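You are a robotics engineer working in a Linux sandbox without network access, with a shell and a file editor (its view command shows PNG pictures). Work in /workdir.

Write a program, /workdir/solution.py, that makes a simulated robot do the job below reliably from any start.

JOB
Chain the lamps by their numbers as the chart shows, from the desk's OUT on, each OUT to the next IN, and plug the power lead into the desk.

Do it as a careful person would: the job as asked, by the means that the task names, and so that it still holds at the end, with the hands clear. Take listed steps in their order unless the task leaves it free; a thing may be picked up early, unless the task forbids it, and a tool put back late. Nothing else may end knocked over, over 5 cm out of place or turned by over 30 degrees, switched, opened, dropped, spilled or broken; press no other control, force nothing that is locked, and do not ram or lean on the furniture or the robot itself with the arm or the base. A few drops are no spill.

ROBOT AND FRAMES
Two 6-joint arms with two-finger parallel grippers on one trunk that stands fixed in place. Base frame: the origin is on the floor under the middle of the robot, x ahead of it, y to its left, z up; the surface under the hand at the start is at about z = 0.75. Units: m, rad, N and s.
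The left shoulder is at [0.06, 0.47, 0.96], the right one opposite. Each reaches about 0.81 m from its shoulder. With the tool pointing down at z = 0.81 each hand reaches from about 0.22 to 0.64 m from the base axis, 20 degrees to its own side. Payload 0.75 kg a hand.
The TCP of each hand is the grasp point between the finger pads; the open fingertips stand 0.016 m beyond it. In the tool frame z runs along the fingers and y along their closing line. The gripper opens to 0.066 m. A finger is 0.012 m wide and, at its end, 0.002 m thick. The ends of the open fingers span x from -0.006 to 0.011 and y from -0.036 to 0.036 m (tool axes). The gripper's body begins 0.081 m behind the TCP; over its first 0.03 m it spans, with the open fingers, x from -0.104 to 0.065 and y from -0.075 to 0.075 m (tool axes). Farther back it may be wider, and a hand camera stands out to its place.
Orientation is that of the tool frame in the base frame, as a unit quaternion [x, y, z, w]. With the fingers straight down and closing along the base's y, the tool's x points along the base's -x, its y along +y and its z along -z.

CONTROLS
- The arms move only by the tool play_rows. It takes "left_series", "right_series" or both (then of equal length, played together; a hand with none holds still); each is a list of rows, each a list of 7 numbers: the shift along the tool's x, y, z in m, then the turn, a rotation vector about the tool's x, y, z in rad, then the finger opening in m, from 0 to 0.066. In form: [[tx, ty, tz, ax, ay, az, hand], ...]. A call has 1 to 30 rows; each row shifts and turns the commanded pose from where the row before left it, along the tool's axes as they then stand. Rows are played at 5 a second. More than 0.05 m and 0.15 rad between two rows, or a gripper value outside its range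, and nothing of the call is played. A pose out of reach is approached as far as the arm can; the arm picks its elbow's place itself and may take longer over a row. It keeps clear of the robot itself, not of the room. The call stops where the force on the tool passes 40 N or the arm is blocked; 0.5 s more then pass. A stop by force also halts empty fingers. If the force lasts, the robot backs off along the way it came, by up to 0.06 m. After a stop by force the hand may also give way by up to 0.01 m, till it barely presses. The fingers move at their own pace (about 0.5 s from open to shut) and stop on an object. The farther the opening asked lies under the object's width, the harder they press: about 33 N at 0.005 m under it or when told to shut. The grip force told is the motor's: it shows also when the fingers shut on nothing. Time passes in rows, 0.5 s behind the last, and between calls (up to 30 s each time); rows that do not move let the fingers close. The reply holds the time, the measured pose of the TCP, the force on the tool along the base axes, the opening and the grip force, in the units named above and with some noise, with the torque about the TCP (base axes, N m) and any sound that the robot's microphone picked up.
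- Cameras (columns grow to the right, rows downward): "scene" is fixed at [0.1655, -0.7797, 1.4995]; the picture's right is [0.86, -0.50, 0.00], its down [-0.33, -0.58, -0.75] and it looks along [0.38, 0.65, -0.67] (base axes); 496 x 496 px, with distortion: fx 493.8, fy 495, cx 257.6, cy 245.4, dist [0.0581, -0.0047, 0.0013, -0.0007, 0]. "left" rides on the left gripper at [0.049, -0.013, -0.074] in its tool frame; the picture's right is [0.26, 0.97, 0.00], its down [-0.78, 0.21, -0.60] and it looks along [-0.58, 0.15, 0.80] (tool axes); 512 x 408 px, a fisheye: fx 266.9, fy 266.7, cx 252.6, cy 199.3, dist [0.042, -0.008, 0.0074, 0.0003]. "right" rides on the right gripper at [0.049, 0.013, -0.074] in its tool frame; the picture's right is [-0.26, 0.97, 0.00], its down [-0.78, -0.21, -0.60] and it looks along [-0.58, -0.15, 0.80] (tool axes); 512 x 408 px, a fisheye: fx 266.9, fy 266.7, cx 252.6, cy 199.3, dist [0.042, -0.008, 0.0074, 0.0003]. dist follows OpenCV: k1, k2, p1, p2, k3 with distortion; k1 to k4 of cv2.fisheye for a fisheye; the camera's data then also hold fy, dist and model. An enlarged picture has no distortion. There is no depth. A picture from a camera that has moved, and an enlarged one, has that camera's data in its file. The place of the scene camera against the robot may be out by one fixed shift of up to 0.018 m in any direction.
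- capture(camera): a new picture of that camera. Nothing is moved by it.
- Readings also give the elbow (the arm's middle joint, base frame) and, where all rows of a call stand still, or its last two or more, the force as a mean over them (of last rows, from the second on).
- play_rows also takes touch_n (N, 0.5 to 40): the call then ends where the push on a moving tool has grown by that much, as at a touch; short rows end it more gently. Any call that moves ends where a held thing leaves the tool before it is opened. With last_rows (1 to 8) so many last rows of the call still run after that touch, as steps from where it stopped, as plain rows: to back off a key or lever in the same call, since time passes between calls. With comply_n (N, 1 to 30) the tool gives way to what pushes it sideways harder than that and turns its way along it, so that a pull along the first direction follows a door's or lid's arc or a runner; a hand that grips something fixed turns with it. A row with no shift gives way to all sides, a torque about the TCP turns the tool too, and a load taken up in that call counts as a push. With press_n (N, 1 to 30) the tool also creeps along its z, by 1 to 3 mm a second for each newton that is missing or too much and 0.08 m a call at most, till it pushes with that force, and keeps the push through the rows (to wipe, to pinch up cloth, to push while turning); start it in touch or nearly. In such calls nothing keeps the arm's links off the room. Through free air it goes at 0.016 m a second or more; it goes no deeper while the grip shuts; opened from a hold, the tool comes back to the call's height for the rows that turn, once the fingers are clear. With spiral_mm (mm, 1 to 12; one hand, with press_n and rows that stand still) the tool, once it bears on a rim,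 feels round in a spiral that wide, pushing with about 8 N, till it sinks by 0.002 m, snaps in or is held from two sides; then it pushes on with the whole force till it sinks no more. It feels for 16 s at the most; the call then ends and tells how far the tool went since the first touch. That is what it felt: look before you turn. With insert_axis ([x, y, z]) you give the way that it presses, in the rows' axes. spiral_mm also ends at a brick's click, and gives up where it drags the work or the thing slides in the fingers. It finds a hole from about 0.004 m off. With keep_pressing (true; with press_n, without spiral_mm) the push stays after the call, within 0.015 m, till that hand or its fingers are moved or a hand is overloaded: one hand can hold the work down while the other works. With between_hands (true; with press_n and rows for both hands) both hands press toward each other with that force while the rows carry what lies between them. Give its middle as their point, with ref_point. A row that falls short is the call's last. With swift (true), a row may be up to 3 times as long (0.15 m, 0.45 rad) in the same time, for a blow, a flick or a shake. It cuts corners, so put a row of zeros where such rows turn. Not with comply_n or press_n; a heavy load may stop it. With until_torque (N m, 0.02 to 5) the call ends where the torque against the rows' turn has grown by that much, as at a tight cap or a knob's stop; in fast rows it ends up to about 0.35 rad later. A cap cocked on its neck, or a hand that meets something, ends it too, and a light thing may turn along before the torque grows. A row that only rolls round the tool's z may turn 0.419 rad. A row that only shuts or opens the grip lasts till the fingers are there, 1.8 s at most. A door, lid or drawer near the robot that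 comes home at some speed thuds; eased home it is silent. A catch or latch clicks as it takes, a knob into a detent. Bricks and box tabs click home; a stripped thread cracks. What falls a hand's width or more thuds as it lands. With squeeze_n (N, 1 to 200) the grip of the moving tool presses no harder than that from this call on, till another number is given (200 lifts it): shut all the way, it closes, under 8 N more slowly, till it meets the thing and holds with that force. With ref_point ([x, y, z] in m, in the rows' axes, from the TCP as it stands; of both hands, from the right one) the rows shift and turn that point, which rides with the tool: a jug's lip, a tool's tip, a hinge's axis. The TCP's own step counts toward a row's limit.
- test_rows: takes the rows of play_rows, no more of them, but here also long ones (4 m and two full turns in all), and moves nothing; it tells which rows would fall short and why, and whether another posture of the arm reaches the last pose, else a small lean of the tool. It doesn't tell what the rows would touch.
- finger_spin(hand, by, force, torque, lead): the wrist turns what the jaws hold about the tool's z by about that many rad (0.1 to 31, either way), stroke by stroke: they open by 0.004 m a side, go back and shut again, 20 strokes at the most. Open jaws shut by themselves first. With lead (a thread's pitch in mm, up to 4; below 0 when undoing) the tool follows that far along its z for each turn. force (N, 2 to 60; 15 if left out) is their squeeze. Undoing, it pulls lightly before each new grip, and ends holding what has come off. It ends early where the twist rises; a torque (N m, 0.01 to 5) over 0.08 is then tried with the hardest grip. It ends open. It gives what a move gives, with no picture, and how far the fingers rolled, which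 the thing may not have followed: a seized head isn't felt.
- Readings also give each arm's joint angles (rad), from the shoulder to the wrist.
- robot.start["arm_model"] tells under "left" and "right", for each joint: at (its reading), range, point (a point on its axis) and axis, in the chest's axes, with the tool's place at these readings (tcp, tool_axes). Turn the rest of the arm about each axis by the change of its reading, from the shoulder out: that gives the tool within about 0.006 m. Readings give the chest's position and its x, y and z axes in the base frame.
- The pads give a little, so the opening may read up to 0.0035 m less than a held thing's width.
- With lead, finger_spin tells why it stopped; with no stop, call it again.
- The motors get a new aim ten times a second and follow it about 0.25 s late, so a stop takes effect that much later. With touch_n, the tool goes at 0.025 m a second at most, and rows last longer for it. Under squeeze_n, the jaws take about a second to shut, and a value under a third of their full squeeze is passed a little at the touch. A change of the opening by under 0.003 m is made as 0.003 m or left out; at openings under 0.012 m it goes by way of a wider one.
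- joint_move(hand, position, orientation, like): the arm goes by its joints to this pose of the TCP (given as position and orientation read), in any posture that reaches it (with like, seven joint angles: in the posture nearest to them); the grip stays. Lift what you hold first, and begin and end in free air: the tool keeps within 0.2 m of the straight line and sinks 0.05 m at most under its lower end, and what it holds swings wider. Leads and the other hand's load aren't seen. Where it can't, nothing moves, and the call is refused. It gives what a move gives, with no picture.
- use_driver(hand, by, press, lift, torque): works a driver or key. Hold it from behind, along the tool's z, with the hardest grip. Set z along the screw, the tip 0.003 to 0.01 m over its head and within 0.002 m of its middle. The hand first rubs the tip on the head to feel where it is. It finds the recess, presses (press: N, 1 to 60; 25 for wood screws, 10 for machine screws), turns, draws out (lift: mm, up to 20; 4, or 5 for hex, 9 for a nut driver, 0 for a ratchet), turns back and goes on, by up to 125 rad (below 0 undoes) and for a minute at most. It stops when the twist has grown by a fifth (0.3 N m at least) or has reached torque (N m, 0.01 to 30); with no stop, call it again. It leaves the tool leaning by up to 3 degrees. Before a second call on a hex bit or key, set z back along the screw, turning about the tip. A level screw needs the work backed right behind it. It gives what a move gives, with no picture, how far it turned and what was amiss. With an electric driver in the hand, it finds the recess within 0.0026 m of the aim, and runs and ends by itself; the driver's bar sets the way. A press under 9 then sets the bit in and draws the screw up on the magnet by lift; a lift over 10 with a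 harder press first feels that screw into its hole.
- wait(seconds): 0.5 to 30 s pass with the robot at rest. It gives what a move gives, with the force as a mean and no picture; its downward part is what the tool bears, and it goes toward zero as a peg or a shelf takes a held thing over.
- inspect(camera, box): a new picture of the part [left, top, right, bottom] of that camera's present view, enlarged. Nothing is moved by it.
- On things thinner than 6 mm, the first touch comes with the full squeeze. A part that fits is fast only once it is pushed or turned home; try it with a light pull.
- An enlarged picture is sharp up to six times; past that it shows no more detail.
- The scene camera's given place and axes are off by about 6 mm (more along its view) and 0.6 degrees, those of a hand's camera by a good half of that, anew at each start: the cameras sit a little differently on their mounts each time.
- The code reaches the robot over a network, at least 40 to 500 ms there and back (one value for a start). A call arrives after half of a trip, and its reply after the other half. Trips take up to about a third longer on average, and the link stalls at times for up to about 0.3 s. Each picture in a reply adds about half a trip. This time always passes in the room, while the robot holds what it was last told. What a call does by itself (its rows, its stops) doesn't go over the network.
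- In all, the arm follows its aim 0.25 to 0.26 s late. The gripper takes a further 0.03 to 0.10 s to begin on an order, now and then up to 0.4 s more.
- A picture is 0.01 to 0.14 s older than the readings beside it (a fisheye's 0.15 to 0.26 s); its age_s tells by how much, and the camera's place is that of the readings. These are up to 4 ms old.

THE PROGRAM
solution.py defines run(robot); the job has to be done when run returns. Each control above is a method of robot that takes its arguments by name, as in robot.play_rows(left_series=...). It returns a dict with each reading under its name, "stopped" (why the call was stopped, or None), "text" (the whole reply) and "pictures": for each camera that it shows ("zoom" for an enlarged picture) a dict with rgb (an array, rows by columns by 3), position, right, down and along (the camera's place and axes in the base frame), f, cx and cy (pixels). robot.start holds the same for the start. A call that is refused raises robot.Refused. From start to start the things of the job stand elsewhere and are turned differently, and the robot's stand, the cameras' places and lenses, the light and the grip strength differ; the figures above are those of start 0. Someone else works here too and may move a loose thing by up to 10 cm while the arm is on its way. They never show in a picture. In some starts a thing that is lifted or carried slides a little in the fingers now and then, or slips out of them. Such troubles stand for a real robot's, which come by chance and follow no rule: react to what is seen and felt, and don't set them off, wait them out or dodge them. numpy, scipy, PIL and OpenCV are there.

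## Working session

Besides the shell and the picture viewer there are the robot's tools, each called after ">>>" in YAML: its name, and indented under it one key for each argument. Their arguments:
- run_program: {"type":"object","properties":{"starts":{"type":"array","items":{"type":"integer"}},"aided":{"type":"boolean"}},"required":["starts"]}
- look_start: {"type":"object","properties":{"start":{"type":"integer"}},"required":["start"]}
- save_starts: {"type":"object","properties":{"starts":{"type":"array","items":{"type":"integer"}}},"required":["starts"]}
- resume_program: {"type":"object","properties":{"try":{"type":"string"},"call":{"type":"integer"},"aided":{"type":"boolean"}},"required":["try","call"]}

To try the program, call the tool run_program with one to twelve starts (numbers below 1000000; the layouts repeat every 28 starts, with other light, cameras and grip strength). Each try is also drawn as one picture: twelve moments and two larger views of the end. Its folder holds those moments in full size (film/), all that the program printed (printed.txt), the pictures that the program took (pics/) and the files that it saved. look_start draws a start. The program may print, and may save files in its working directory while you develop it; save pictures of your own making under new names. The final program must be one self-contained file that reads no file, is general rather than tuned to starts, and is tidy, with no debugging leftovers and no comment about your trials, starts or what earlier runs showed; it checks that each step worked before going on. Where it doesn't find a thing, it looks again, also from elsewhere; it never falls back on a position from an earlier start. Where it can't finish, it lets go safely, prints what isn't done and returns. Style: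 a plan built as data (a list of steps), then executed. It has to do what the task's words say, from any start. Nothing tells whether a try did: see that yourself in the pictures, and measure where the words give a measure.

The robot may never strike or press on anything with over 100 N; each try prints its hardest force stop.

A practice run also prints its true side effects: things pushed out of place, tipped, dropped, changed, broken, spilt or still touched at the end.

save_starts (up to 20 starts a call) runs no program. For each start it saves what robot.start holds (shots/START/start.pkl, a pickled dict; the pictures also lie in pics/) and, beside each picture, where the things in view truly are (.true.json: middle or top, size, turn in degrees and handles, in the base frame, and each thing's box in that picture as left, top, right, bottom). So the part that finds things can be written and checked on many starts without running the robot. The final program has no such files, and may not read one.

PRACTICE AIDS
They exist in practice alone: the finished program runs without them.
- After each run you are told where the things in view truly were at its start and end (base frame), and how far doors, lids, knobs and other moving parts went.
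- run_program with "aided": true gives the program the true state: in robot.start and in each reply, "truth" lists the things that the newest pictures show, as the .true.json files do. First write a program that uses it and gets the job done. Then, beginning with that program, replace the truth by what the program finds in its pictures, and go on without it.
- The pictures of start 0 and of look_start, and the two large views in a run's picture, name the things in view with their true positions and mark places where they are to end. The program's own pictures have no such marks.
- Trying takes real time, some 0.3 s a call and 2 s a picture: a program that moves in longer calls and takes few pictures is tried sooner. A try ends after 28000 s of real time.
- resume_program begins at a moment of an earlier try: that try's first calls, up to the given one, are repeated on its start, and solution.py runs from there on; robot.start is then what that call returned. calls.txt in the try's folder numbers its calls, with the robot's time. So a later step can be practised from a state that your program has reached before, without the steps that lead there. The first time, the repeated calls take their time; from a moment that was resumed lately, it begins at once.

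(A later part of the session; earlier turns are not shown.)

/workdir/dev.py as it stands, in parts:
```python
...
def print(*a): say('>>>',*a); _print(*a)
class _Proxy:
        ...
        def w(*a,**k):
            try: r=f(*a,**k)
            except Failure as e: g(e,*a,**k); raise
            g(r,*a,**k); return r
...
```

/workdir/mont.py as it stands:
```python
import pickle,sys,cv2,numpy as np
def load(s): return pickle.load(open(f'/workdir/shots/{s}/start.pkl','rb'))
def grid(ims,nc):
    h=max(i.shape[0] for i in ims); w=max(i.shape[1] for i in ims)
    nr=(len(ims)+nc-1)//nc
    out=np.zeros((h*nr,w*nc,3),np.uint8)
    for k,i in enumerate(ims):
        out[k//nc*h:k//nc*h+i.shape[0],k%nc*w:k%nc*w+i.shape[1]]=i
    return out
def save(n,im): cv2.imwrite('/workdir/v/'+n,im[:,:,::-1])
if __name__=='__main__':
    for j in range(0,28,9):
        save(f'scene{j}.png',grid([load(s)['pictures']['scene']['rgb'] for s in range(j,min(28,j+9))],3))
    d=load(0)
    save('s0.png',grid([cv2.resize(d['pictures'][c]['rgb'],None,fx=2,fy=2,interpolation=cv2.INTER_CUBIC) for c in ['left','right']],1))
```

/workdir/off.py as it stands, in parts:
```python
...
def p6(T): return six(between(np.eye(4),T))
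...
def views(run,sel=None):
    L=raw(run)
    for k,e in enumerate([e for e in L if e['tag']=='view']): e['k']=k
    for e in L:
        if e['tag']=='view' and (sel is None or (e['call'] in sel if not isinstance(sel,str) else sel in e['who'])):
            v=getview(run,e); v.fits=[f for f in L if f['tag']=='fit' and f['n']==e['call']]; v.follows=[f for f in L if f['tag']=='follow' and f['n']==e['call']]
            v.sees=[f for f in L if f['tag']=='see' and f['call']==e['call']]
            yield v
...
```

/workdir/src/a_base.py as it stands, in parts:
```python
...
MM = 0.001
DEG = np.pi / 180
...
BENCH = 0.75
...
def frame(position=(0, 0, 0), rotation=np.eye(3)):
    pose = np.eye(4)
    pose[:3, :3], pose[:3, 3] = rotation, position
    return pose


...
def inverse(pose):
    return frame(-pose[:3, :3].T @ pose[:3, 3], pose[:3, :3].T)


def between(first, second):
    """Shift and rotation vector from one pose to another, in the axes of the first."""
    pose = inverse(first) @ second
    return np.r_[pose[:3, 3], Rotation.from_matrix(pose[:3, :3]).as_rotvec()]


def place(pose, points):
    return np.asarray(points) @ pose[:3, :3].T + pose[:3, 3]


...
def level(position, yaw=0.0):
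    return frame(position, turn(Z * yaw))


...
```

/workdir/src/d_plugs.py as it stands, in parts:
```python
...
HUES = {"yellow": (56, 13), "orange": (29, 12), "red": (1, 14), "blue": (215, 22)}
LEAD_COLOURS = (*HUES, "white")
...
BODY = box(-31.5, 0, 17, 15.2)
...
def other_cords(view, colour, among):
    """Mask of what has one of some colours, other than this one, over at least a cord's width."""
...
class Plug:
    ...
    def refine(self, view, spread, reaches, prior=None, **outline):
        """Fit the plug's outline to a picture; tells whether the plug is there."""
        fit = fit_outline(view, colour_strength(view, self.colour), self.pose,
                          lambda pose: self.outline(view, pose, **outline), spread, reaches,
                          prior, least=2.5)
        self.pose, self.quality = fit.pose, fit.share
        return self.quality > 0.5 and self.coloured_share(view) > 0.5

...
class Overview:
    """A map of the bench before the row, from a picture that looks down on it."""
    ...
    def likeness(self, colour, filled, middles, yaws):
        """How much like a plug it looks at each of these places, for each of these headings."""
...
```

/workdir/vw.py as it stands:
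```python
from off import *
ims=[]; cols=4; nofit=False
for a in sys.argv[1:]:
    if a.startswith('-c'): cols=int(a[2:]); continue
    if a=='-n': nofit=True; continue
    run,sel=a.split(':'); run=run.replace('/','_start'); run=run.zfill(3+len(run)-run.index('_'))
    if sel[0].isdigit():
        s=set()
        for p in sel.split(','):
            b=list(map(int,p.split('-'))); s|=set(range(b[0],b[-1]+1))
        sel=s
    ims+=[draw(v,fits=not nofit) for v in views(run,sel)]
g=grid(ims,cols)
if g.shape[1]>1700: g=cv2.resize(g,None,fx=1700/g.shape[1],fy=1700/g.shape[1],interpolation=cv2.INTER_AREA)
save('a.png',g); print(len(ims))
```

View /workdir/v/a.png

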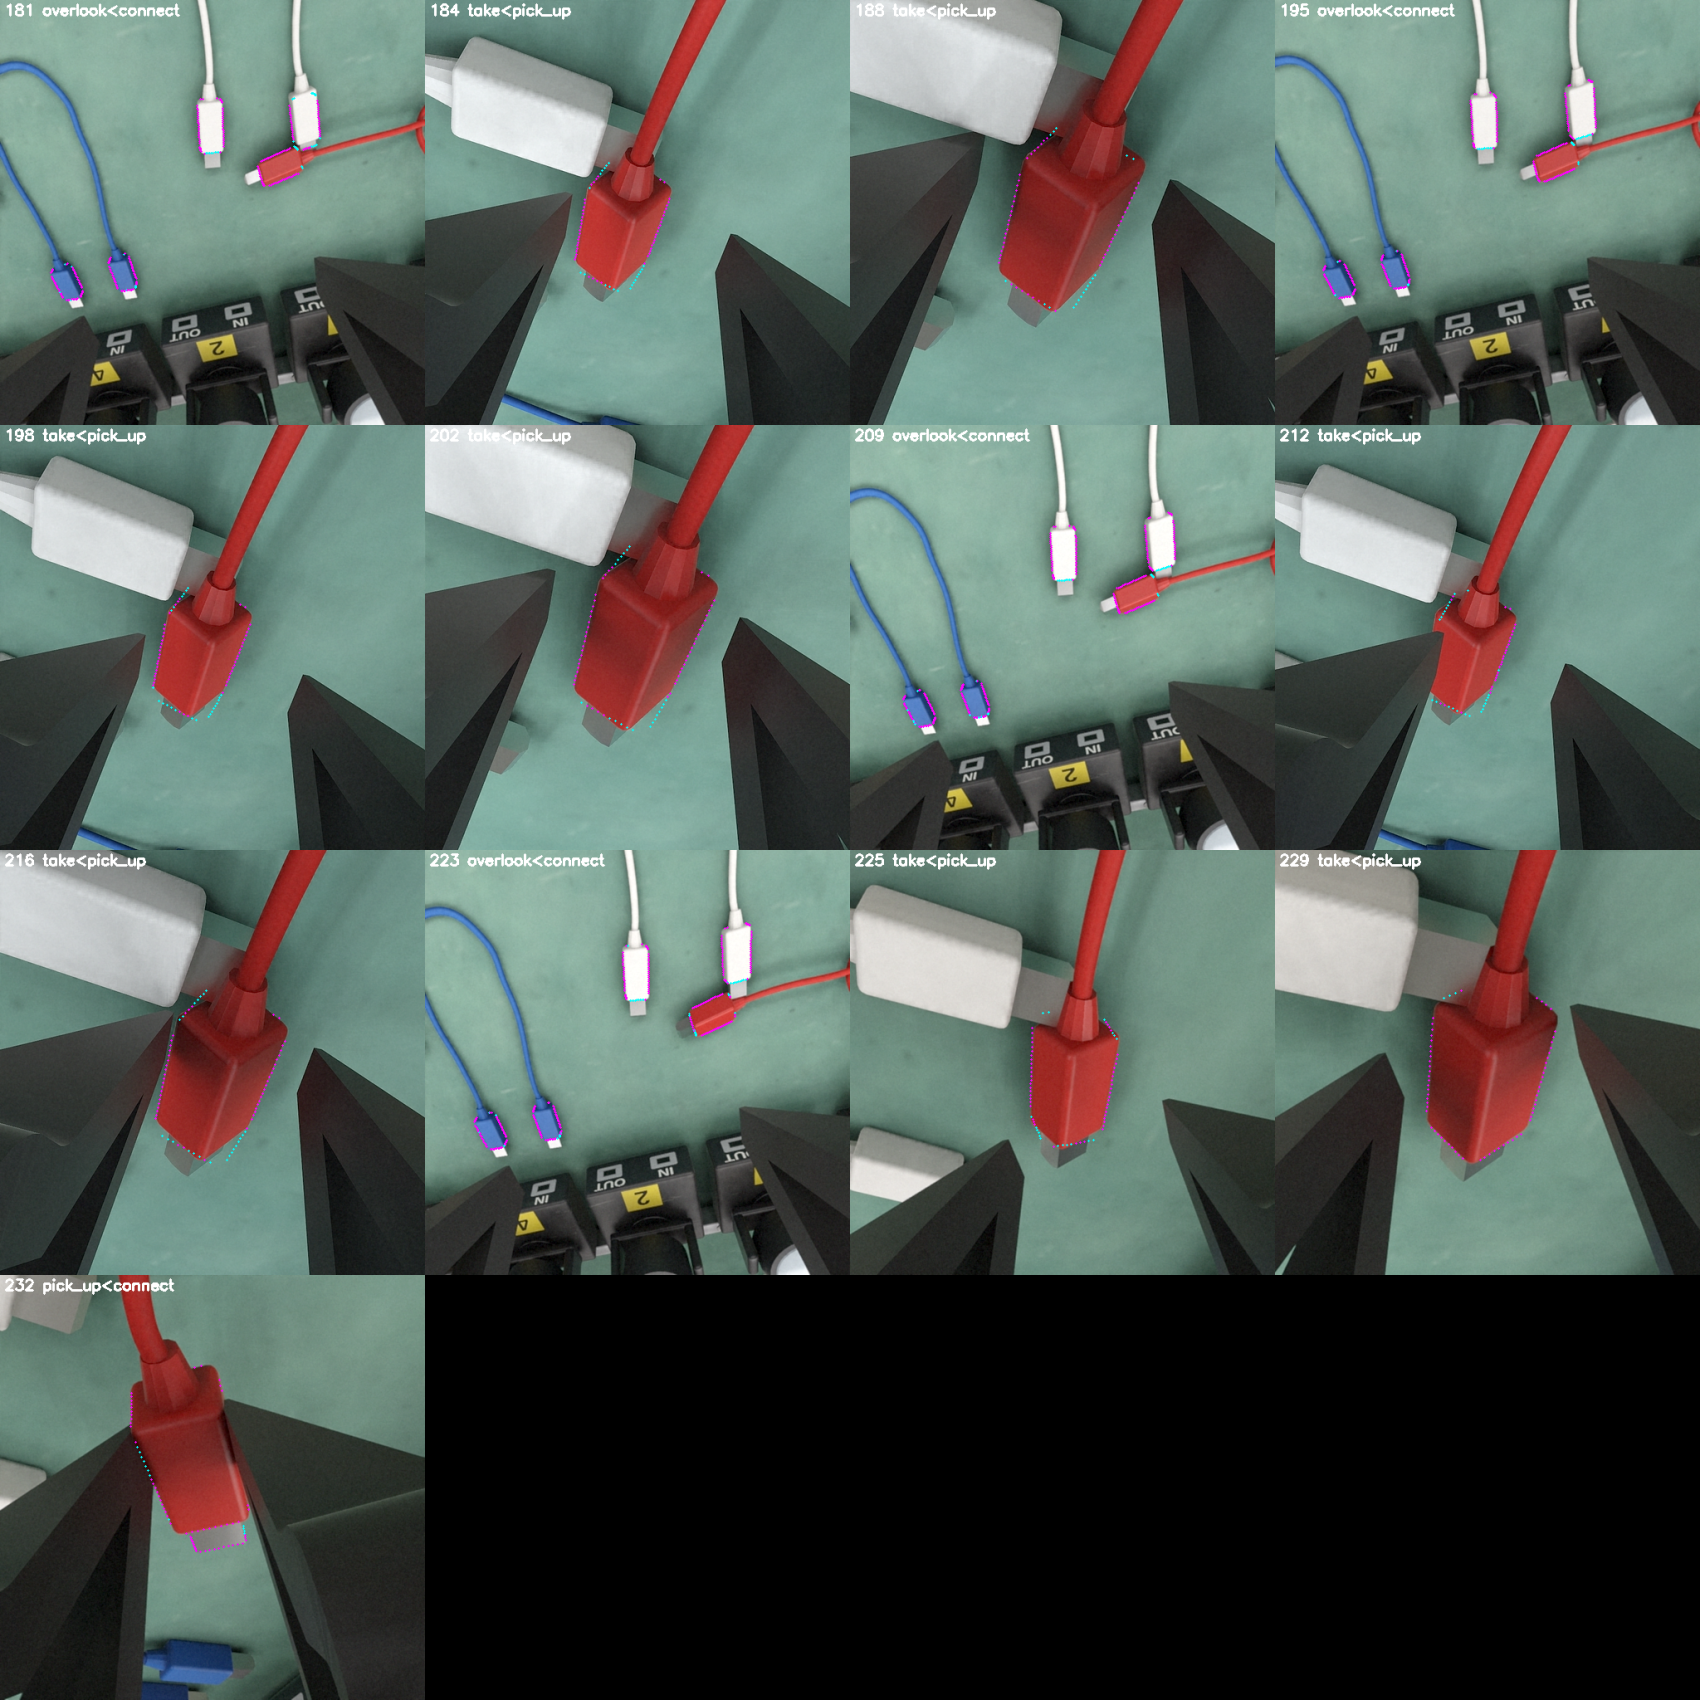

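```bash
cd /workdir && awk '$1>=196 && $1<=268' runs/018_start8/trace.txt | cut -c1-170; grep -h "HOME" runs/018_start8/trace.txt runs/018_start5/trace.txt | cut -c1-140; python3 vw.py 18/8:198-264 -c4
```

```text
 196   205 HOME lamp 2's IN   -2.1    0.2    1.6 |   1.6   3.2  -0.5 unit  554.2 -218.9  750.0 |   0.0   0.0  -1.4
 198   207    over blu(498,-322,15,0.96) blu(484,-268,14,0.93)
 198   207 IN THE WAY lamp 2's OUT blu(484,-268,14,0.93)
 198   207    spot  484.8 -279.4  757.6 |   0.0   0.0   9.4 ease 1.00
 207   216 pick right tilt 18 skew 0 along -17  blu(489,-262,15,0.93) gap 15.8 seat    0.9   -0.7   -2.0 |  -1.0  -1.0   0.3
 213   224 put down  484.8 -279.4  757.6 |   0.0   0.0   9.4
 215   226    over blu(477,-283,7,0.90) blu(499,-323,15,0.87)
 215   226    over ora(398,-386,21,0.81)
 215   226    over whi(498,-118,14,0.88) whi(512,-172,14,0.73)
 217   228    over whi(505,-111,14,0.67) whi(526,-166,9,0.66)
 217   228 STAGING whi(526,-166,9,0.66) for [ 553.5 -246.9]
 217   228 >>> lamp 2's OUT: the white plug is out of reach
 222   233    over blu(477,-284,7,0.97) blu(499,-323,14,0.94)
 222   233    over ora(399,-385,22,0.89)
 222   233    over whi(498,-120,14,0.88) whi(512,-174,14,0.79)
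 224   235    over whi(506,-111,14,0.65) whi(522,-166,13,0.61)
 226   237    over whi(499,-112,15,0.79) whi(518,-165,14,0.57)
 228   239    over whi(514,-174,15,0.79) whi(491,-122,15,0.60)
 239   249 pick right tilt 18 skew -22 along -10 SNUG whi(468,-190,-5,0.97) gap 15.8 seat   -0.2   -0.1    0.9 |   0.0  -1.1   1.7 COVERED
 239   249    spot  504.5 -220.6  757.6 |   0.0   0.0  -6.7 ease 1.60
 245   256 put down  504.5 -220.6  757.6 |   0.0   0.0  -6.7
 247   258    over blu(476,-283,8,0.93) blu(498,-323,15,0.80)
 247   258    over ora(398,-387,22,0.59)
 247   258    over whi(495,-119,3,0.86) whi(497,-221,-8,0.78)
 249   260    over whi(497,-117,4,0.89) whi(499,-218,-8,0.81)
 258   269 pick right tilt 18 skew 0 along -24 SNUG whi(498,-219,-8,0.96) gap 16.0 seat    1.2   -0.8   -0.6 |  -2.2  -1.9  -0.3
 261   273   see True kin [-31.6   1.5  -1.5] vis [-31.6  -1.8  -0.8] seat    0.2   -0.1   -0.1 |  -0.8  -0.2   0.0 q 0.97
 265   276   see True kin [-4.8  1.2  0.4] vis [-4.1  1.4  0.3] seat   -0.3    0.1    0.2 |   0.1   0.2   0.0 q 0.96
 267   278   see True kin [-4.1  1.5  0.3] vis [-3.9  1.3 -0.1] seat    0.1   -0.0   -0.1 |  -0.0  -0.0   0.0 q 0.97
  89    93 HOME the desk's OUT   -1.7   -0.0    1.6 |  -1.9   2.6  -0.0 unit  559.4  204.6  750.0 |   0.0   0.0   1.6
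 125   130 HOME lamp 1's IN   -1.8   -0.1    1.9 |  -1.7   2.8  -0.2 unit  561.2   54.4  750.0 |   0.0   0.0  -0.3
 159   165 HOME lamp 1's OUT   -1.6    0.1    1.1 |  -1.3   2.3  -0.9 unit  562.5   54.6  750.0 |   0.0   0.0   0.0
 196   205 HOME lamp 2's IN   -2.1    0.2    1.6 |   1.6   3.2  -0.5 unit  554.2 -218.9  750.0 |   0.0   0.0  -1.4
 289   298 HOME lamp 2's OUT   -2.1    0.2    6.2 |  -0.6  -3.0   0.0 unit  553.6 -218.1  750.0 |   0.0   0.0  -0.9
 320   331 HOME lamp 3's IN   -0.7   -0.1    0.5 |  -0.5   2.5  -0.1 unit  552.4  -91.2  750.0 |   0.0   0.0  -0.6
 358   370 HOME lamp 3's OUT   -0.8   -0.1    0.7 |   0.4   1.3   0.0 unit  556.7  -93.0  750.0 |   0.0   0.0  -0.4
 394   408 HOME lamp 4's IN   -0.6    0.1    0.5 |   1.3   2.5  -0.7 unit  549.8 -347.5  750.0 |   0.0   0.0   0.3
 430   444 HOME lamp 4's OUT   -2.1    0.2    2.5 |   2.2   3.4   0.2 unit  549.0 -345.2  750.0 |   0.0   0.0  -1.2
 157   213 HOME the desk's OUT   -1.9    0.1    2.4 |  -1.3   3.2  -0.0 unit  453.6  144.7  750.0 |   0.0   0.0   1.3
 192   260 HOME lamp 1's IN   -1.6    0.1    2.1 |  -1.3   2.9  -0.0 unit  454.3    3.9  750.0 |   0.0   0.0  -0.5
 226   306 HOME lamp 1's OUT   -1.3    0.1    1.5 |   0.5   2.7  -0.2 unit  455.4    2.8  750.0 |   0.0   0.0   0.4
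 281   374 HOME lamp 2's IN   -1.2    0.1    1.3 |   2.0   3.0  -0.4 unit  456.6 -253.4  750.0 |   0.0   0.0   0.4
 325   425 HOME lamp 2's OUT   -1.3    0.4    5.4 |  -1.4  -4.3  -5.1 unit  457.1 -253.8  750.0 |   0.0   0.0   0.5
 367   476 HOME lamp 3's IN   -1.6    0.2    5.7 |  -2.2  -2.8  -0.1 unit  456.0 -125.9  750.0 |   0.0   0.0   0.4
 402   520 HOME lamp 3's OUT   -1.0   -0.1    0.8 |   1.1   2.4  -0.1 unit  456.2 -125.8  750.0 |   0.0   0.0   0.5
 437   564 HOME lamp 4's IN   -0.6    0.0    0.6 |   2.4   2.4  -0.5 unit  457.5 -381.1  750.0 |   0.0   0.0   0.2
 494   629 HOME lamp 4's OUT   -1.7    0.2    2.0 |   2.0   2.4  -0.6 unit  457.8 -381.4  750.0 |   0.0   0.0   0.4
 751   912 HOME lamp 5's IN   -1.5    0.3    1.8 |   1.5   2.0   0.3 unit  454.7 -500.4  750.0 |   0.0   0.0  -2.2
 753   914 HOME lamp 5's IN   -1.4    0.3    1.8 |   1.5   1.9   0.3 unit  455.0 -500.6  750.0 |   0.0   0.0  -2.2
 755   916 HOME lamp 4's OUT   -1.7    0.2    1.8 |   1.8   2.1  -0.2 unit  457.9 -381.4  750.0 |   0.0   0.0   0.4
 757   917 HOME lamp 4's IN   -0.9    0.5    0.5 |   3.0   1.9  -1.7 unit  458.1 -381.4  750.0 |   0.0   0.0   0.5
 759   920 HOME lamp 3's OUT   -0.9   -0.1    0.7 |   1.3   2.0   0.3 unit  456.6 -125.9  750.0 |   0.0   0.0   0.4
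 761   922 HOME lamp 3's IN   -1.1   -0.1    0.7 |   0.2   2.4   0.4 unit  456.3 -125.6  750.0 |   0.0   0.0   0.5
 763   924 HOME lamp 2's OUT    1.4    0.0    1.8 |  -3.9   0.5  -4.3 unit  456.9 -253.6  750.0 |   0.0   0.0   0.5
 765   926 HOME lamp 2's IN   -1.8    0.4    0.8 |   1.1   0.5   0.4 unit  457.1 -253.6  750.0 |   0.0   0.0   0.4
 793   960 NOT HOME lamp 1's OUT   -3.0   -0.4    1.4 |   1.6   2.5   6.4 unit  459.2    2.4  750.0 |   0.0   0.0   3.0
 795   961 HOME lamp 1's OUT   -1.4   -0.0    1.3 |   1.1   2.6   1.9 unit  455.2    2.1  750.0 |   0.0   0.0   0.8
 798   968 HOME lamp 1's IN   -1.7    0.2    2.1 |  -1.1   2.3  -0.6 unit  454.8    2.1  750.0 |   0.0   0.0   0.7
 800   970 HOME the desk's OUT   -1.7    0.0    2.3 |  -1.5   2.8   0.2 unit  453.1  145.2  750.0 |   0.0   0.0   1.2
 834  1010 HOME the desk's power socket    0.1   -0.4    3.8 |   2.5  -3.4  -0.9 unit  454.8  146.2  750.0 |   0.0   0.0   0.1
20
```

View /workdir/v/a.png

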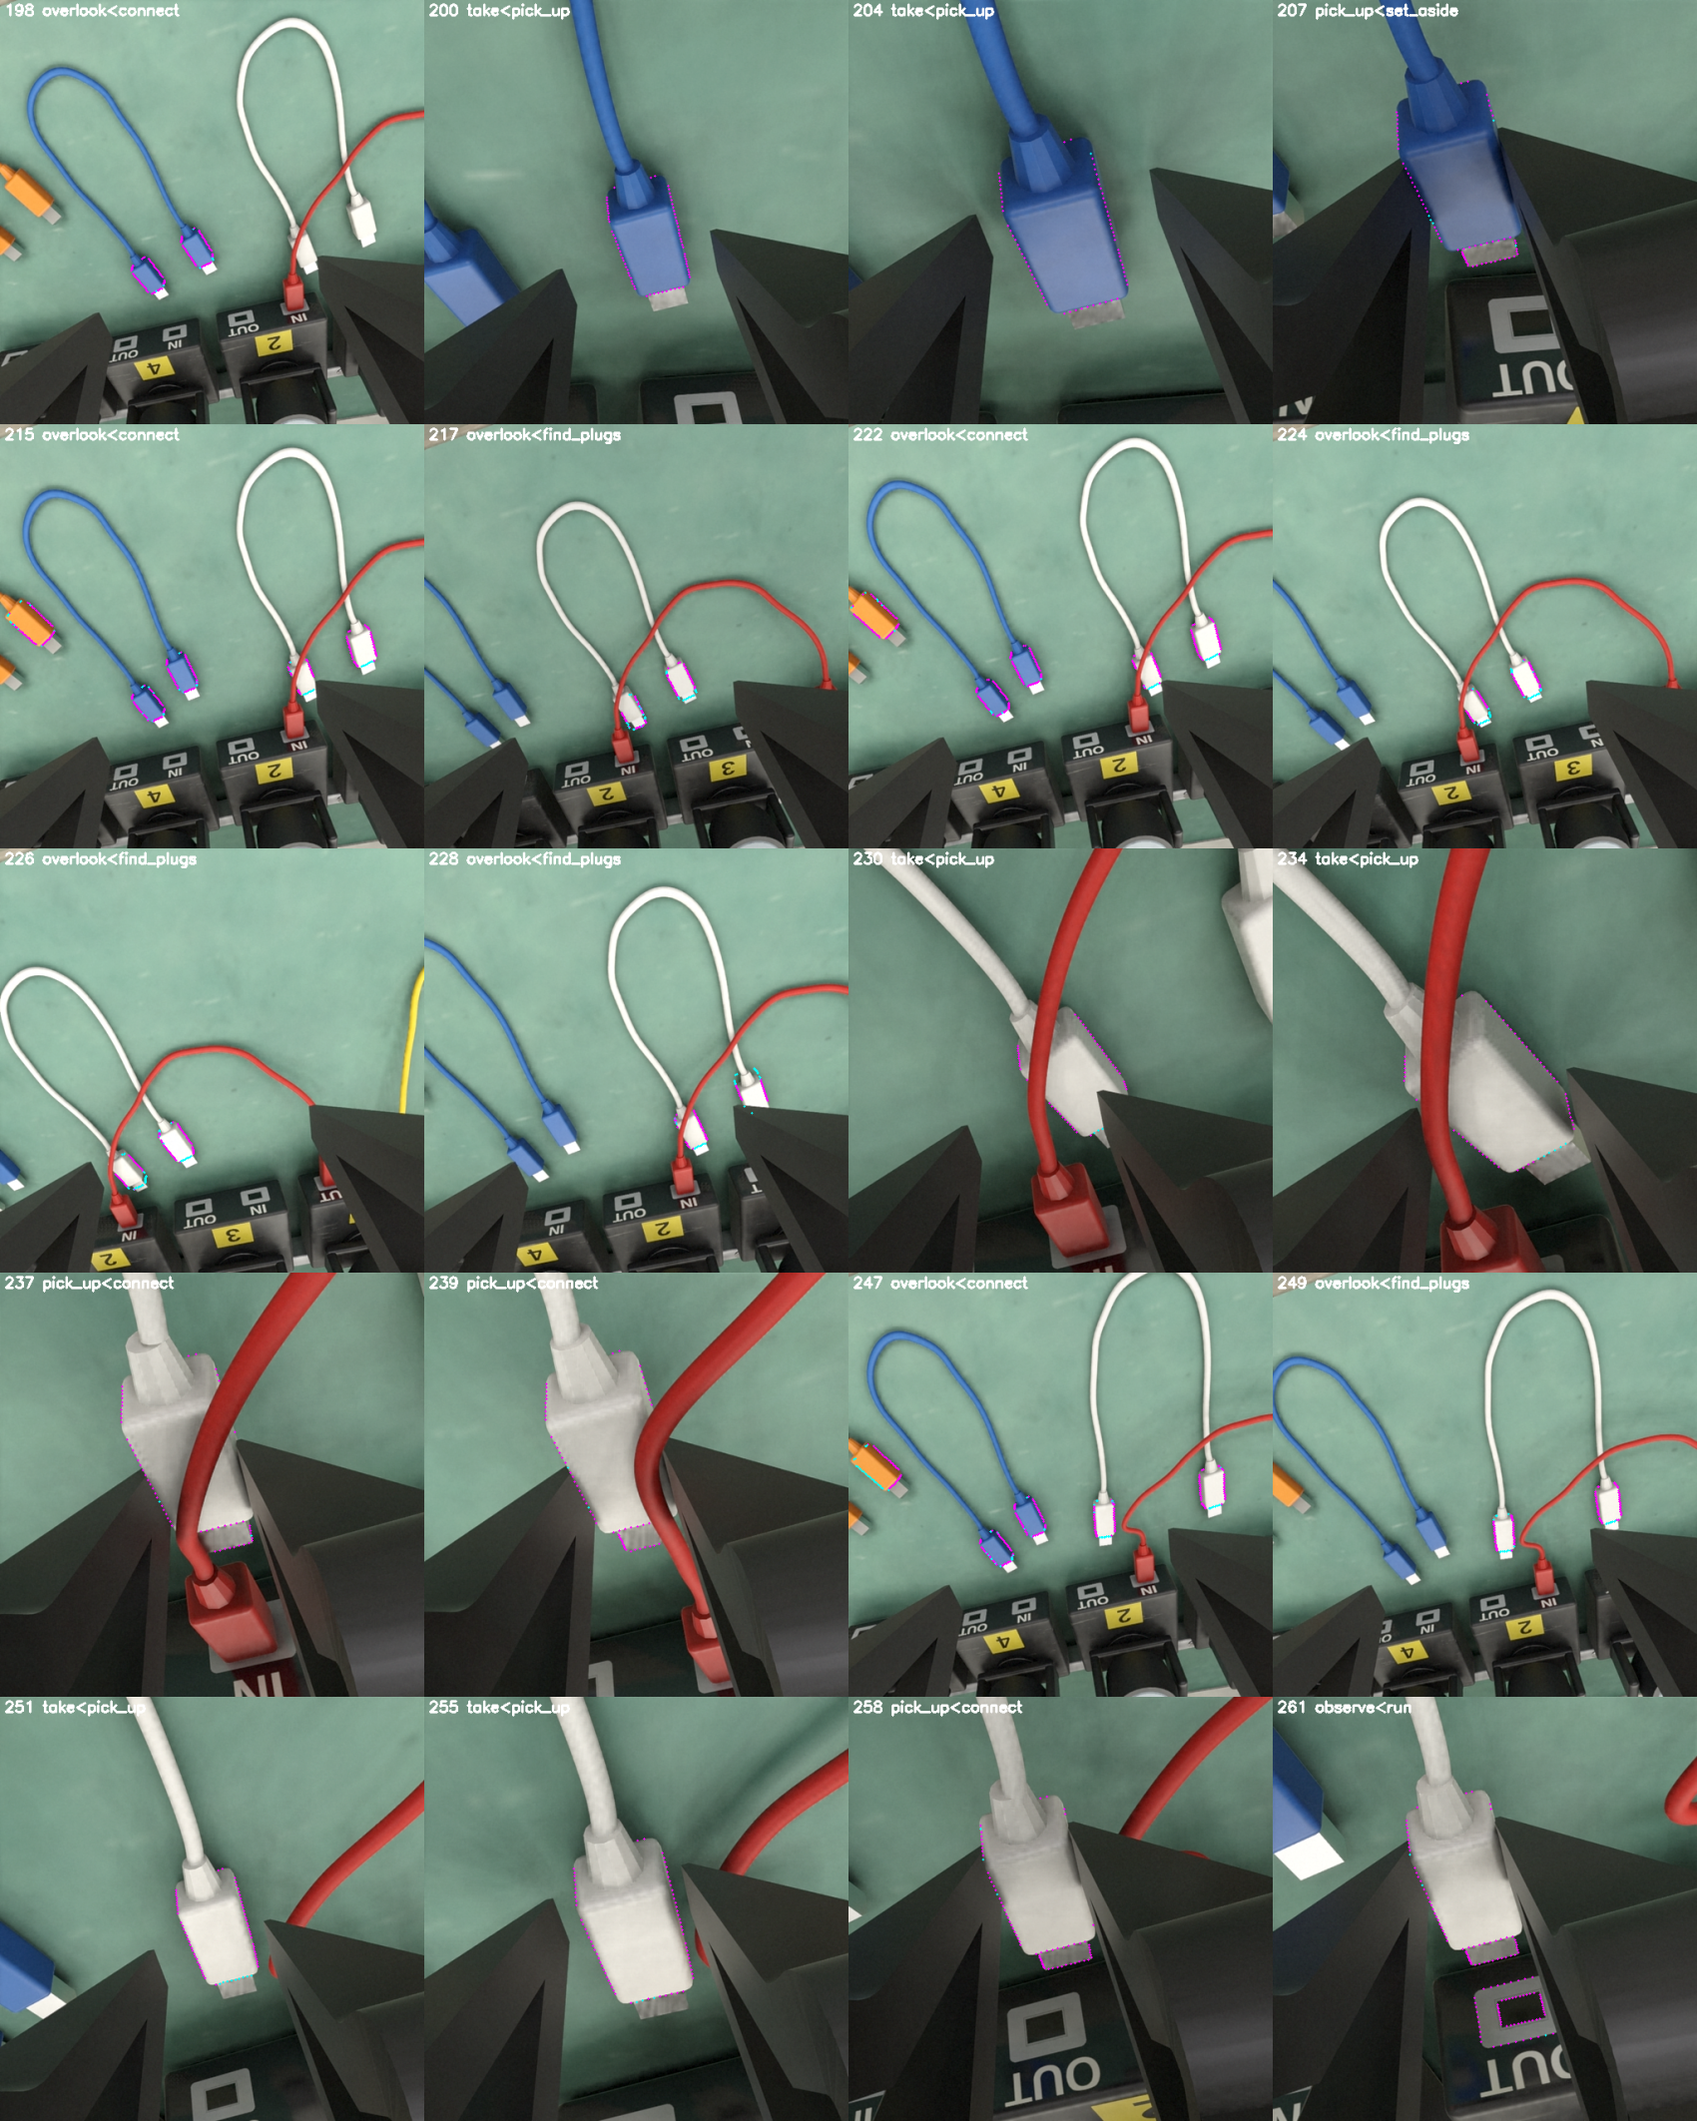

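```bash
cd /workdir && awk '$1>=159 && $1<=186' runs/018_start8/trace.txt | cut -c1-170; python3 vw.py 18/8:160-184 -c4
```

```text
 159   165 HOME lamp 1's OUT   -1.6    0.1    1.1 |  -1.3   2.3  -0.9 unit  562.5   54.6  750.0 |   0.0   0.0   0.0
 162   170    over blu(505,-317,15,0.94) blu(491,-263,15,0.91)
 162   170    over whi(503,-112,14,0.94) whi(524,-165,14,0.57)
 162   170    over red(516,-44,-5,0.97)
 164   172    over red(514,-44,-4,0.92)
 173   181 pick right tilt 22 skew 0 along -17  red(501,-49,-4,0.97) gap 15.8 seat    2.0   -0.7    1.3 |  -0.1  -2.3   0.4
 176   186   see True kin [-31.4   1.5   0.1] vis [-31.3  -0.9   0.3] seat    0.1   -0.0   -0.0 |   0.0   0.0  -0.1 q 0.97
 180   189   see True kin [-6.3 -0.  -0. ] vis [-4.2  1.6  0.6] seat   -0.3    0.1    0.2 |   0.2   0.0   0.0 q 0.99
 182   190   see True kin [-3.7  0.4  0.5] vis [-3.   0.2  0.7] seat    0.1   -0.0   -0.1 |  -0.1  -0.1   0.1 q 0.97
 185   194   press 5 [ 3.2 -0.3 -0.1] F [-9.6 -1.5  2.4] lag [ 10.  -10.8   0.7]
 186   194   see True kin [ 3.2 -0.3 -0.1] vis [-0.1  0.4  1.1] seat   -0.9    0.2    1.1 |   0.1  -1.3  -0.1 q 0.98
8
```

View /workdir/v/a.png

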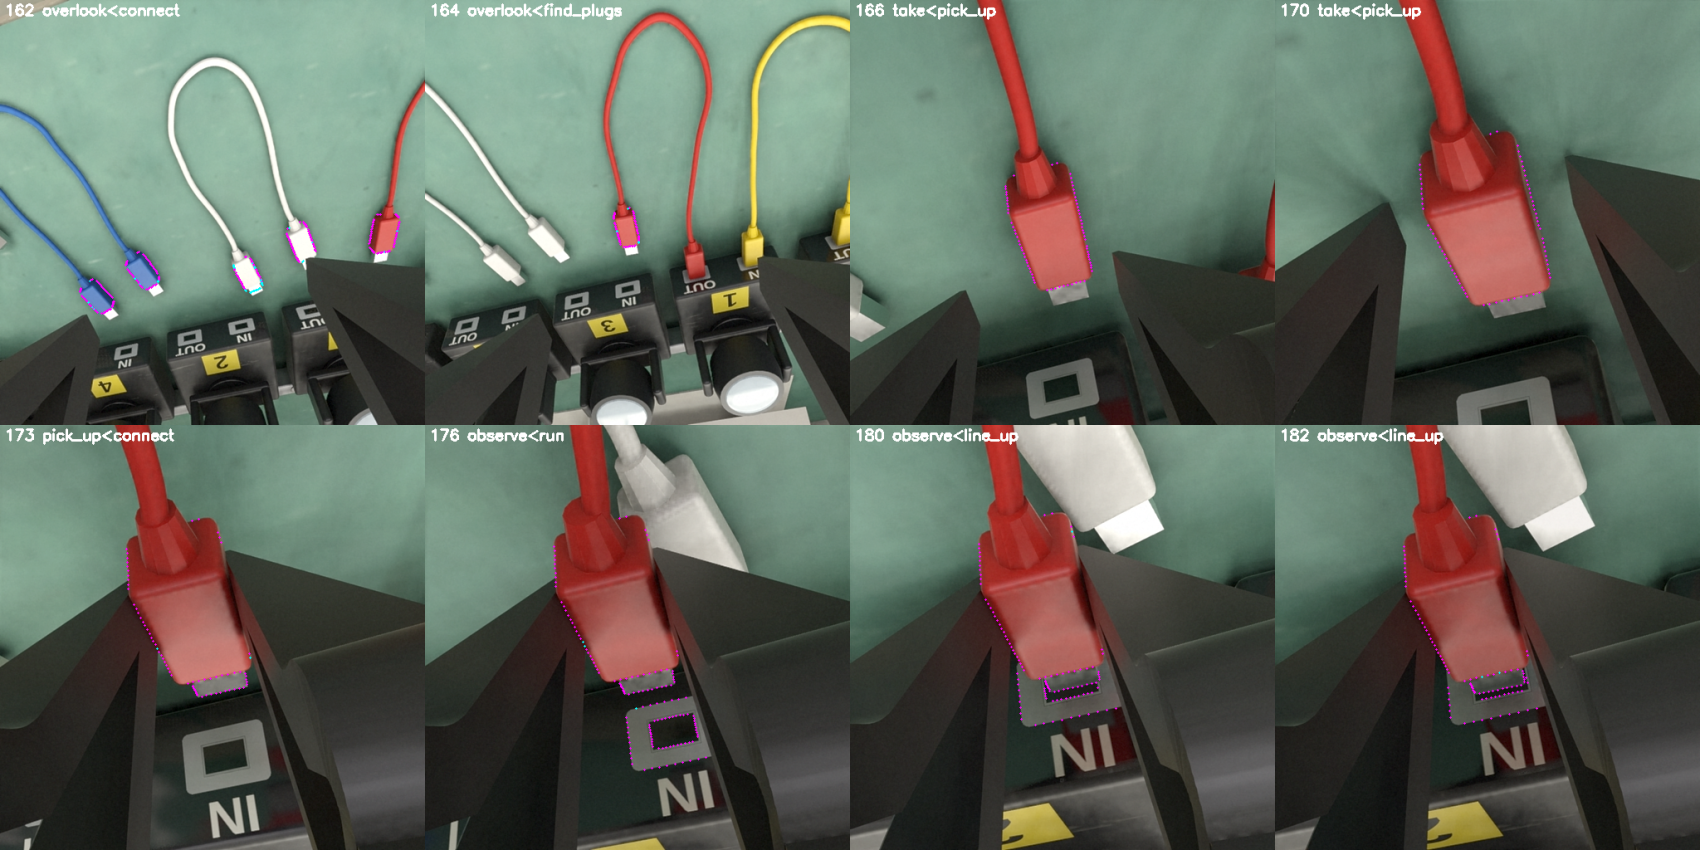

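```bash
cd /workdir && cat off.py && ls runs | tr '\n' ' '
```

```text
import glob,pickle,sys,os
exec(''.join(open(f).read() for f in sorted(glob.glob('/workdir/src/*.py'))))
from mont import grid,save
np.set_printoptions(suppress=True,linewidth=200,precision=2)
def mm(v): return np.round(np.asarray(v)*1000,1)
def six(v): return '%6.1f %6.1f %6.1f | %5.1f %5.1f %5.1f'%(*(v[:3]*1000),*(v[3:]/DEG))
def p6(T): return six(between(np.eye(4),T))
def unview(d):
    v=View.__new__(View); v.__dict__.update(d); v.rgb=v.rgb.astype(np.float32); v.grey=v.rgb.mean(2); return v
def logs(run,tag=None):
    out=[]
    with open(f'/workdir/runs/{run}/log.pkl','rb') as f:
        while True:
            try: e=pickle.load(f)
            except EOFError: break
            if tag is None or e['tag'] in tag.split(','):
                if 'view' in e: e['view']=unview(e['view'])
                out.append(e)
    return out
def show(v,pts=(),k=1,gamma=1,col=(255,0,255)):
    im=(255*(v.rgb/255)**gamma).astype(np.uint8)
    if k!=1: im=cv2.resize(im,None,fx=k,fy=k,interpolation=cv2.INTER_CUBIC)
    if v.blocked is not None:
        for c in cv2.findContours(v.blocked,cv2.RETR_LIST,cv2.CHAIN_APPROX_NONE)[0]: cv2.polylines(im,[(c*k).astype(np.int32)],True,(0,200,255))
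    for P in pts:
        for u in v.project(np.atleast_2d(P)):
            if abs(u).max()<3000: cv2.circle(im,tuple(((u+.5)*k-.5).round().astype(int)),1,col,-1)
    return im

def reblock(v,gap,margin=.7*MM):
    v.blocked=np.zeros(v.grey.shape,np.uint8)
    for side in(1,-1): v.blocked|=v.outline(place(v.tool,finger_body(gap,side,70*MM,margin)))

def raw(run):
    out=[]
    with open(f'/workdir/runs/{run}/log.pkl','rb') as f:
        while True:
            try: out.append(pickle.load(f))
            except EOFError: return out
def getview(run,e,L=None):
    fs=sorted([f for f in glob.glob(f'/workdir/runs/{run}/pics/*.png') if not os.path.basename(f).startswith('000')],key=lambda f:int(os.path.basename(f).split('_')[0]))[e['k']:]
    v=View.__new__(View); v.__dict__.update({k:e[k] for k in('size','focal','centre','fisheye','pose','joints','tool')})
    v.rgb=cv2.imread(fs[0])[:,:,::-1].astype(np.float32); v.grey=v.rgb.mean(2); reblock(v,e['gap']); v.n=e['call']; v.gap=e['gap']; v.hand=e['hand']; v.who=e['who']
    return v
def views(run,sel=None):
    L=raw(run)
    for k,e in enumerate([e for e in L if e['tag']=='view']): e['k']=k
    for e in L:
        if e['tag']=='view' and (sel is None or (e['call'] in sel if not isinstance(sel,str) else sel in e['who'])):
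            v=getview(run,e); v.fits=[f for f in L if f['tag']=='fit' and f['n']==e['call']]; v.follows=[f for f in L if f['tag']=='follow' and f['n']==e['call']]
            v.sees=[f for f in L if f['tag']=='see' and f['call']==e['call']]
            yield v
def draw(v,gamma=.75,fits=True):
    im=(255*(v.rgb/255)**gamma).astype(np.uint8).copy()
    F=v.fits if fits else []
    F=[f for i,f in enumerate(F) if i==len(F)-1 or np.linalg.norm(F[i+1]['pose'][:3,3]-f['pose'][:3,3])>.007]
    for f in F:
        n=min(len(f['px']),len(f['agree']))
        for u,a,s in zip(f['px'][:n],f['agree'],f['vis']):
            if s and abs(u).max()<3000: cv2.circle(im,tuple(u.round().astype(int)),1,(255,0,255) if a else (0,255,255),-1)
    cv2.putText(im,f'{v.n} {v.who}',(5,18),0,.6,(255,255,255),2)
    return im
002_start1 004_start0 005_start0 006_start0 007_start0 008_start0 008_start1 009_start0 010_start0 010_start2 011_start0 012_start0 013_start0 014_start0 014_start1 014_start4 014_start8 015_start0 016_start0 016_start1 016_start4 016_start8 017_start0 017_start1 017_start4 017_start8 018_start0 018_start1 018_start4 018_start5 018_start6 018_start8 
```

```bash
cd /workdir && cat > e15.py <<'E'
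from off import *
import re,time
# variants of the overview's plug fit
def cands(o,colour):
    own = o.layers[colour]
    others = np.max([o.layers[other] for other in LEAD_COLOURS if other != colour], axis=0)
    filled = np.maximum(own, 0.8 * others)
    middles = o.ground[(cv2.blur(filled, (5, 5)) > 0.7) & (cv2.blur(own, (9, 9)) > 0.35) & o.on_bench & (cv2.blur(own, (21, 21)) < 0.7)]
    if not len(middles): return
    yaws = np.arange(-180, 180, 10) * DEG
    scores = o.likeness(colour, filled, middles, yaws)
    for _ in range(3):
        index, which = np.unravel_index(scores.argmax(), scores.shape)
        if scores[index, which] < 0.8: break
        middle = level((*middles[index, :2], BENCH + BODY[1, 2]), yaws[which])
        yield middle @ frame(-BODY.mean(axis=0))
        local = np.abs(place(inverse(middle), middles))
        scores[(local[:, 0] < 28 * MM) & (local[:, 1] < 13 * MM)] = 0
SP=np.r_[4 * MM, 4 * MM, MM, 2 * DEG, 2 * DEG, 8 * DEG]
res=[]
for run in sys.argv[1:]:
    front=min(float(l.split()[3]) for l in open(f'runs/{run}/trace.txt') if l.split()[2] in('True','False'))*MM
    for v in views(run,'overlook'):
        o=Overview(v,front); w=copy(v); w.blocked=v.blocked|other_cords(v,'white',HUES)
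        for P in cands(o,'white'):
            a=Plug('white',P); a.refine(w,SP,(3,2,1.5))
            b=Plug('white',P@frame(-X*7*MM)); b.refine(w,SP,(3,2,1.5))
            res.append((a.quality,b.quality,between(a.pose,b.pose)[0]*1e3))
            if abs(res[-1][2])>2 or a.quality<.65: print(run,v.n,p6(a.pose),'q %.2f %.2f dx %.1f'%res[-1])
res=np.array(res); print(len(res),res[:,:2].mean(0),res[:,:2].max(1).mean())
E
python3 e15.py 018_start8 018_start1 018_start4 018_start6
```

```text
018_start8 47  504.9 -113.1  757.6 |   1.4   0.4  14.4 q 0.67 0.83 dx -2.4
018_start8 127  510.5  -99.6  758.1 |   1.9   0.8  15.3 q 0.56 0.87 dx -3.3
018_start8 162  523.9 -165.8  757.5 |   1.2   0.5  14.0 q 0.61 0.83 dx -4.5
018_start8 164  517.8 -168.8  757.9 |   0.7   0.9  13.2 q 0.57 0.82 dx -2.6
018_start8 198  521.5 -169.8  757.7 |   0.9   0.2  12.9 q 0.71 0.79 dx -10.0
018_start8 215  502.7 -116.7  757.8 |  -1.7  -0.5  14.3 q 0.54 0.88 dx -5.0
018_start8 217  505.9 -111.4  757.6 |   1.6   0.4  14.6 q 0.67 0.85 dx -5.0
018_start8 217  526.0 -166.1  757.6 |  -0.3   0.1   9.6 q 0.68 0.71 dx -10.0
018_start8 222  512.5 -174.5  757.8 |  -1.8  -0.0  14.5 q 0.77 0.69 dx -4.9
018_start8 224  506.3 -111.8  757.6 |   1.7   0.4  14.7 q 0.65 0.88 dx -4.9
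018_start8 224  526.5 -166.0  757.7 |   0.6   0.0  11.3 q 0.67 0.82 dx -10.0
018_start8 226  517.1 -165.5  757.8 |   0.2  -0.4  14.9 q 0.68 0.84 dx -3.4
018_start8 228  491.4 -122.7  757.7 |  -1.2  -0.1  15.2 q 0.61 0.34 dx -5.2
018_start8 249  503.9 -219.0  757.8 |  -2.1   0.3  -8.7 q 0.68 0.86 dx -5.7
018_start8 322  520.5 -265.2  757.6 |   0.4   0.2 -165.8 q 0.29 0.28 dx -7.0
018_start8 322  519.6  -54.2  757.5 |   0.9  -2.3 157.9 q 0.26 0.19 dx -7.4
018_start8 324  520.8 -251.1  757.6 |   0.1   0.5 -167.1 q 0.27 0.29 dx -9.4
018_start8 360  521.7 -234.0  757.6 |   0.8  -0.6 156.5 q 0.44 0.40 dx -6.1
018_start8 519  519.8 -247.3  757.6 |  -0.1   1.1 -166.5 q 0.26 0.21 dx -6.4
018_start8 521  521.3  -60.0  757.7 |   0.0  -1.7 178.4 q 0.33 0.48 dx -7.2
018_start8 550  422.1 -488.6  757.6 |  -0.0  -0.2 -74.6 q 0.15 0.56 dx -9.0
018_start8 638  520.8 -246.1  757.6 |   0.6  -0.6 -165.3 q 0.22 0.36 dx -6.4
018_start8 640  520.3  -58.9  757.7 |  -0.0  -1.0 178.9 q 0.33 0.45 dx -8.5
018_start8 680  520.4 -247.9  757.6 |  -0.0   1.2 -166.3 q 0.27 0.19 dx -6.3
018_start8 682  521.1  -63.4  757.7 |  -0.0  -1.3 178.3 q 0.33 0.49 dx -7.7
018_start8 705  520.7 -244.8  757.7 |  -0.2   3.0 -165.7 q 0.22 0.21 dx -5.7
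018_start8 707  521.8  -51.5  757.6 |   0.1  -2.1 161.8 q 0.26 0.17 dx -7.1
018_start8 735  519.9 -246.6  757.6 |  -0.1   1.2 -166.4 q 0.27 0.26 dx -10.1
018_start8 760  520.1 -247.4  757.6 |  -0.1   1.5 -164.0 q 0.23 0.30 dx -10.2
018_start8 762  520.9  -58.3  757.6 |   0.7  -0.3 165.7 q 0.22 0.54 dx -7.6
018_start8 785  522.0 -246.1  757.8 |   0.4   2.1 -167.6 q 0.30 0.19 dx -3.9
018_start8 787  521.3  -53.3  757.7 |   0.1  -1.2 164.0 q 0.24 0.38 dx -7.3
018_start8 815  519.6 -248.0  757.5 |  -0.1   1.3 -168.3 q 0.22 0.28 dx -7.4
018_start8 817  520.7  -54.6  757.6 |   0.5  -1.3 159.5 q 0.28 0.19 dx -8.6
018_start1 44  465.1  -88.9  757.6 |  -0.0  -0.0   1.0 q 0.26 0.48 dx -5.1
018_start1 47  464.3 -139.8  757.5 |   1.9   0.6  15.0 q 0.57 0.85 dx -2.3
018_start1 135  451.6  -85.6  758.0 |  -0.6   0.6  15.3 q 0.60 0.87 dx -3.7
018_start1 188  452.4  -86.7  757.5 |  -0.7   0.3  15.3 q 0.61 0.88 dx -3.9
018_start1 188  475.3 -143.7  757.4 |  -1.6  -0.3   3.0 q 0.37 0.50 dx -4.5
018_start1 239  451.0  -85.1  757.9 |  -0.9   0.0  15.1 q 0.54 0.87 dx -5.4
018_start1 258  449.2  -85.4  758.0 |   3.9  -0.5  15.9 q 0.77 0.86 dx -2.5
018_start1 296  550.8 -235.0  757.6 |  -0.7   0.1  -1.5 q 0.43 0.18 dx -6.6
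018_start1 298  521.5 -243.1  757.7 |   0.7   0.2 -175.2 q 0.38 0.49 dx -1.2
018_start1 300  445.0  -79.6  759.0 |   0.4   1.3  52.4 q 0.88 0.60 dx -5.8
018_start1 302  518.5 -243.6  757.5 |  -0.3  -1.6 -166.5 q 0.32 0.33 dx -9.9
018_start1 307  551.4 -235.9  757.7 |   1.1   0.1  -2.2 q 0.44 0.47 dx -5.0
018_start1 309  550.2 -239.8  758.4 |   6.1   0.3  -4.1 q 0.64 0.47 dx 0.7
018_start1 311  444.7  -79.6  759.3 |   0.7   1.2  53.0 q 0.86 0.59 dx -6.9
018_start1 313  444.6  -81.0  758.1 |   1.8   2.1  52.7 q 1.00 0.67 dx -10.1
018_start1 313  517.8 -234.6  757.7 |  -0.0   3.2 179.2 q 0.42 0.46 dx -8.0
018_start1 327  443.6  -80.7  761.0 |  -1.2   3.0  53.4 q 0.89 0.86 dx 2.0
018_start1 327  524.2 -229.0  757.7 |   3.3   0.3   4.1 q 0.58 0.86 dx -5.6
018_start1 329  525.0 -229.5  757.7 |   1.8   0.4   4.1 q 0.56 0.85 dx -5.8
018_start1 331  445.0  -79.7  759.4 |   0.6   1.2  53.5 q 0.89 0.59 dx -8.1
018_start1 333  527.9 -229.0  758.1 |   2.2  -0.2   4.7 q 0.64 0.85 dx -9.5
018_start1 333  444.1  -81.1  758.1 |   1.6   2.2  53.4 q 1.00 0.93 dx -9.6
018_start1 367  445.3  -79.5  758.9 |   0.5   3.5  54.5 q 0.84 0.57 dx -6.3
018_start1 407  520.0  -44.7  757.6 |   0.4  -1.4 165.8 q 0.32 0.18 dx -7.1
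018_start1 407  518.0 -254.2  757.7 |  -0.8  -0.2 -155.0 q 0.25 0.23 dx -4.3
018_start1 409  516.9 -239.9  757.6 |   0.0   2.2 -166.0 q 0.32 0.32 dx -8.9
018_start1 442  518.0 -235.6  757.7 |  -0.1   1.1 -167.3 q 0.25 0.30 dx -7.3
018_start4 49  500.6  -96.9  757.3 |   0.2  -0.4 -23.2 q 0.62 0.64 dx -7.0
018_start4 154  479.4 -148.7  757.5 |  -0.8   0.2 -22.7 q 0.70 0.86 dx -4.3
018_start4 154  497.6  -95.8  757.9 |  -0.1  -0.9 -23.4 q 0.88 0.60 dx -5.0
018_start4 190  497.0  -96.3  758.3 |  -0.2  -0.1 -23.5 q 0.98 0.46 dx -9.8
018_start4 190  475.3 -147.7  758.2 |   0.1   0.1 -23.2 q 0.88 0.56 dx -3.6
018_start4 207  497.3  -96.1  758.1 |  -0.4  -1.0 -23.9 q 0.98 0.48 dx -10.4
018_start4 207  475.4 -147.4  757.9 |   0.2   0.4 -23.1 q 0.88 0.57 dx -5.3
018_start4 272  521.6    7.4  757.5 |   0.6  -1.5 164.6 q 0.29 0.35 dx -7.8
018_start4 272  522.4 -199.9  757.6 |  -0.2  -0.0 -164.9 q 0.12 0.30 dx -7.4
018_start4 274  519.8 -192.8  757.5 |  -0.1   1.6 -156.4 q 0.31 0.23 dx -11.3
018_start6 195  361.7  -73.4  758.8 |  -2.5   2.0 -11.7 q 0.88 0.62 dx -2.9
018_start6 264  355.5  -77.3  759.4 |  -1.4   1.3 -11.4 q 0.86 0.46 dx -7.2
018_start6 264  312.2   -3.1  757.8 |   0.7   2.1 172.2 q 0.82 0.89 dx -4.4
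018_start6 344  490.2 -152.7  757.5 |  -0.8  -0.4 -167.3 q 0.29 0.32 dx -5.7
018_start6 344  486.7   42.3  757.6 |  -0.2  -0.1 -161.1 q 0.34 0.30 dx -7.5
018_start6 346  481.2 -138.7  757.6 |   0.1   1.6 179.5 q 0.57 0.45 dx -5.1
018_start6 386  480.3 -145.7  757.6 |   0.3   1.8 -159.9 q 0.25 0.17 dx -7.3
018_start6 419  500.1 -133.9  757.8 |  -1.1   0.1   3.0 q 0.31 0.22 dx -6.6
128 [0.64 0.66] 0.7069677124319591
```

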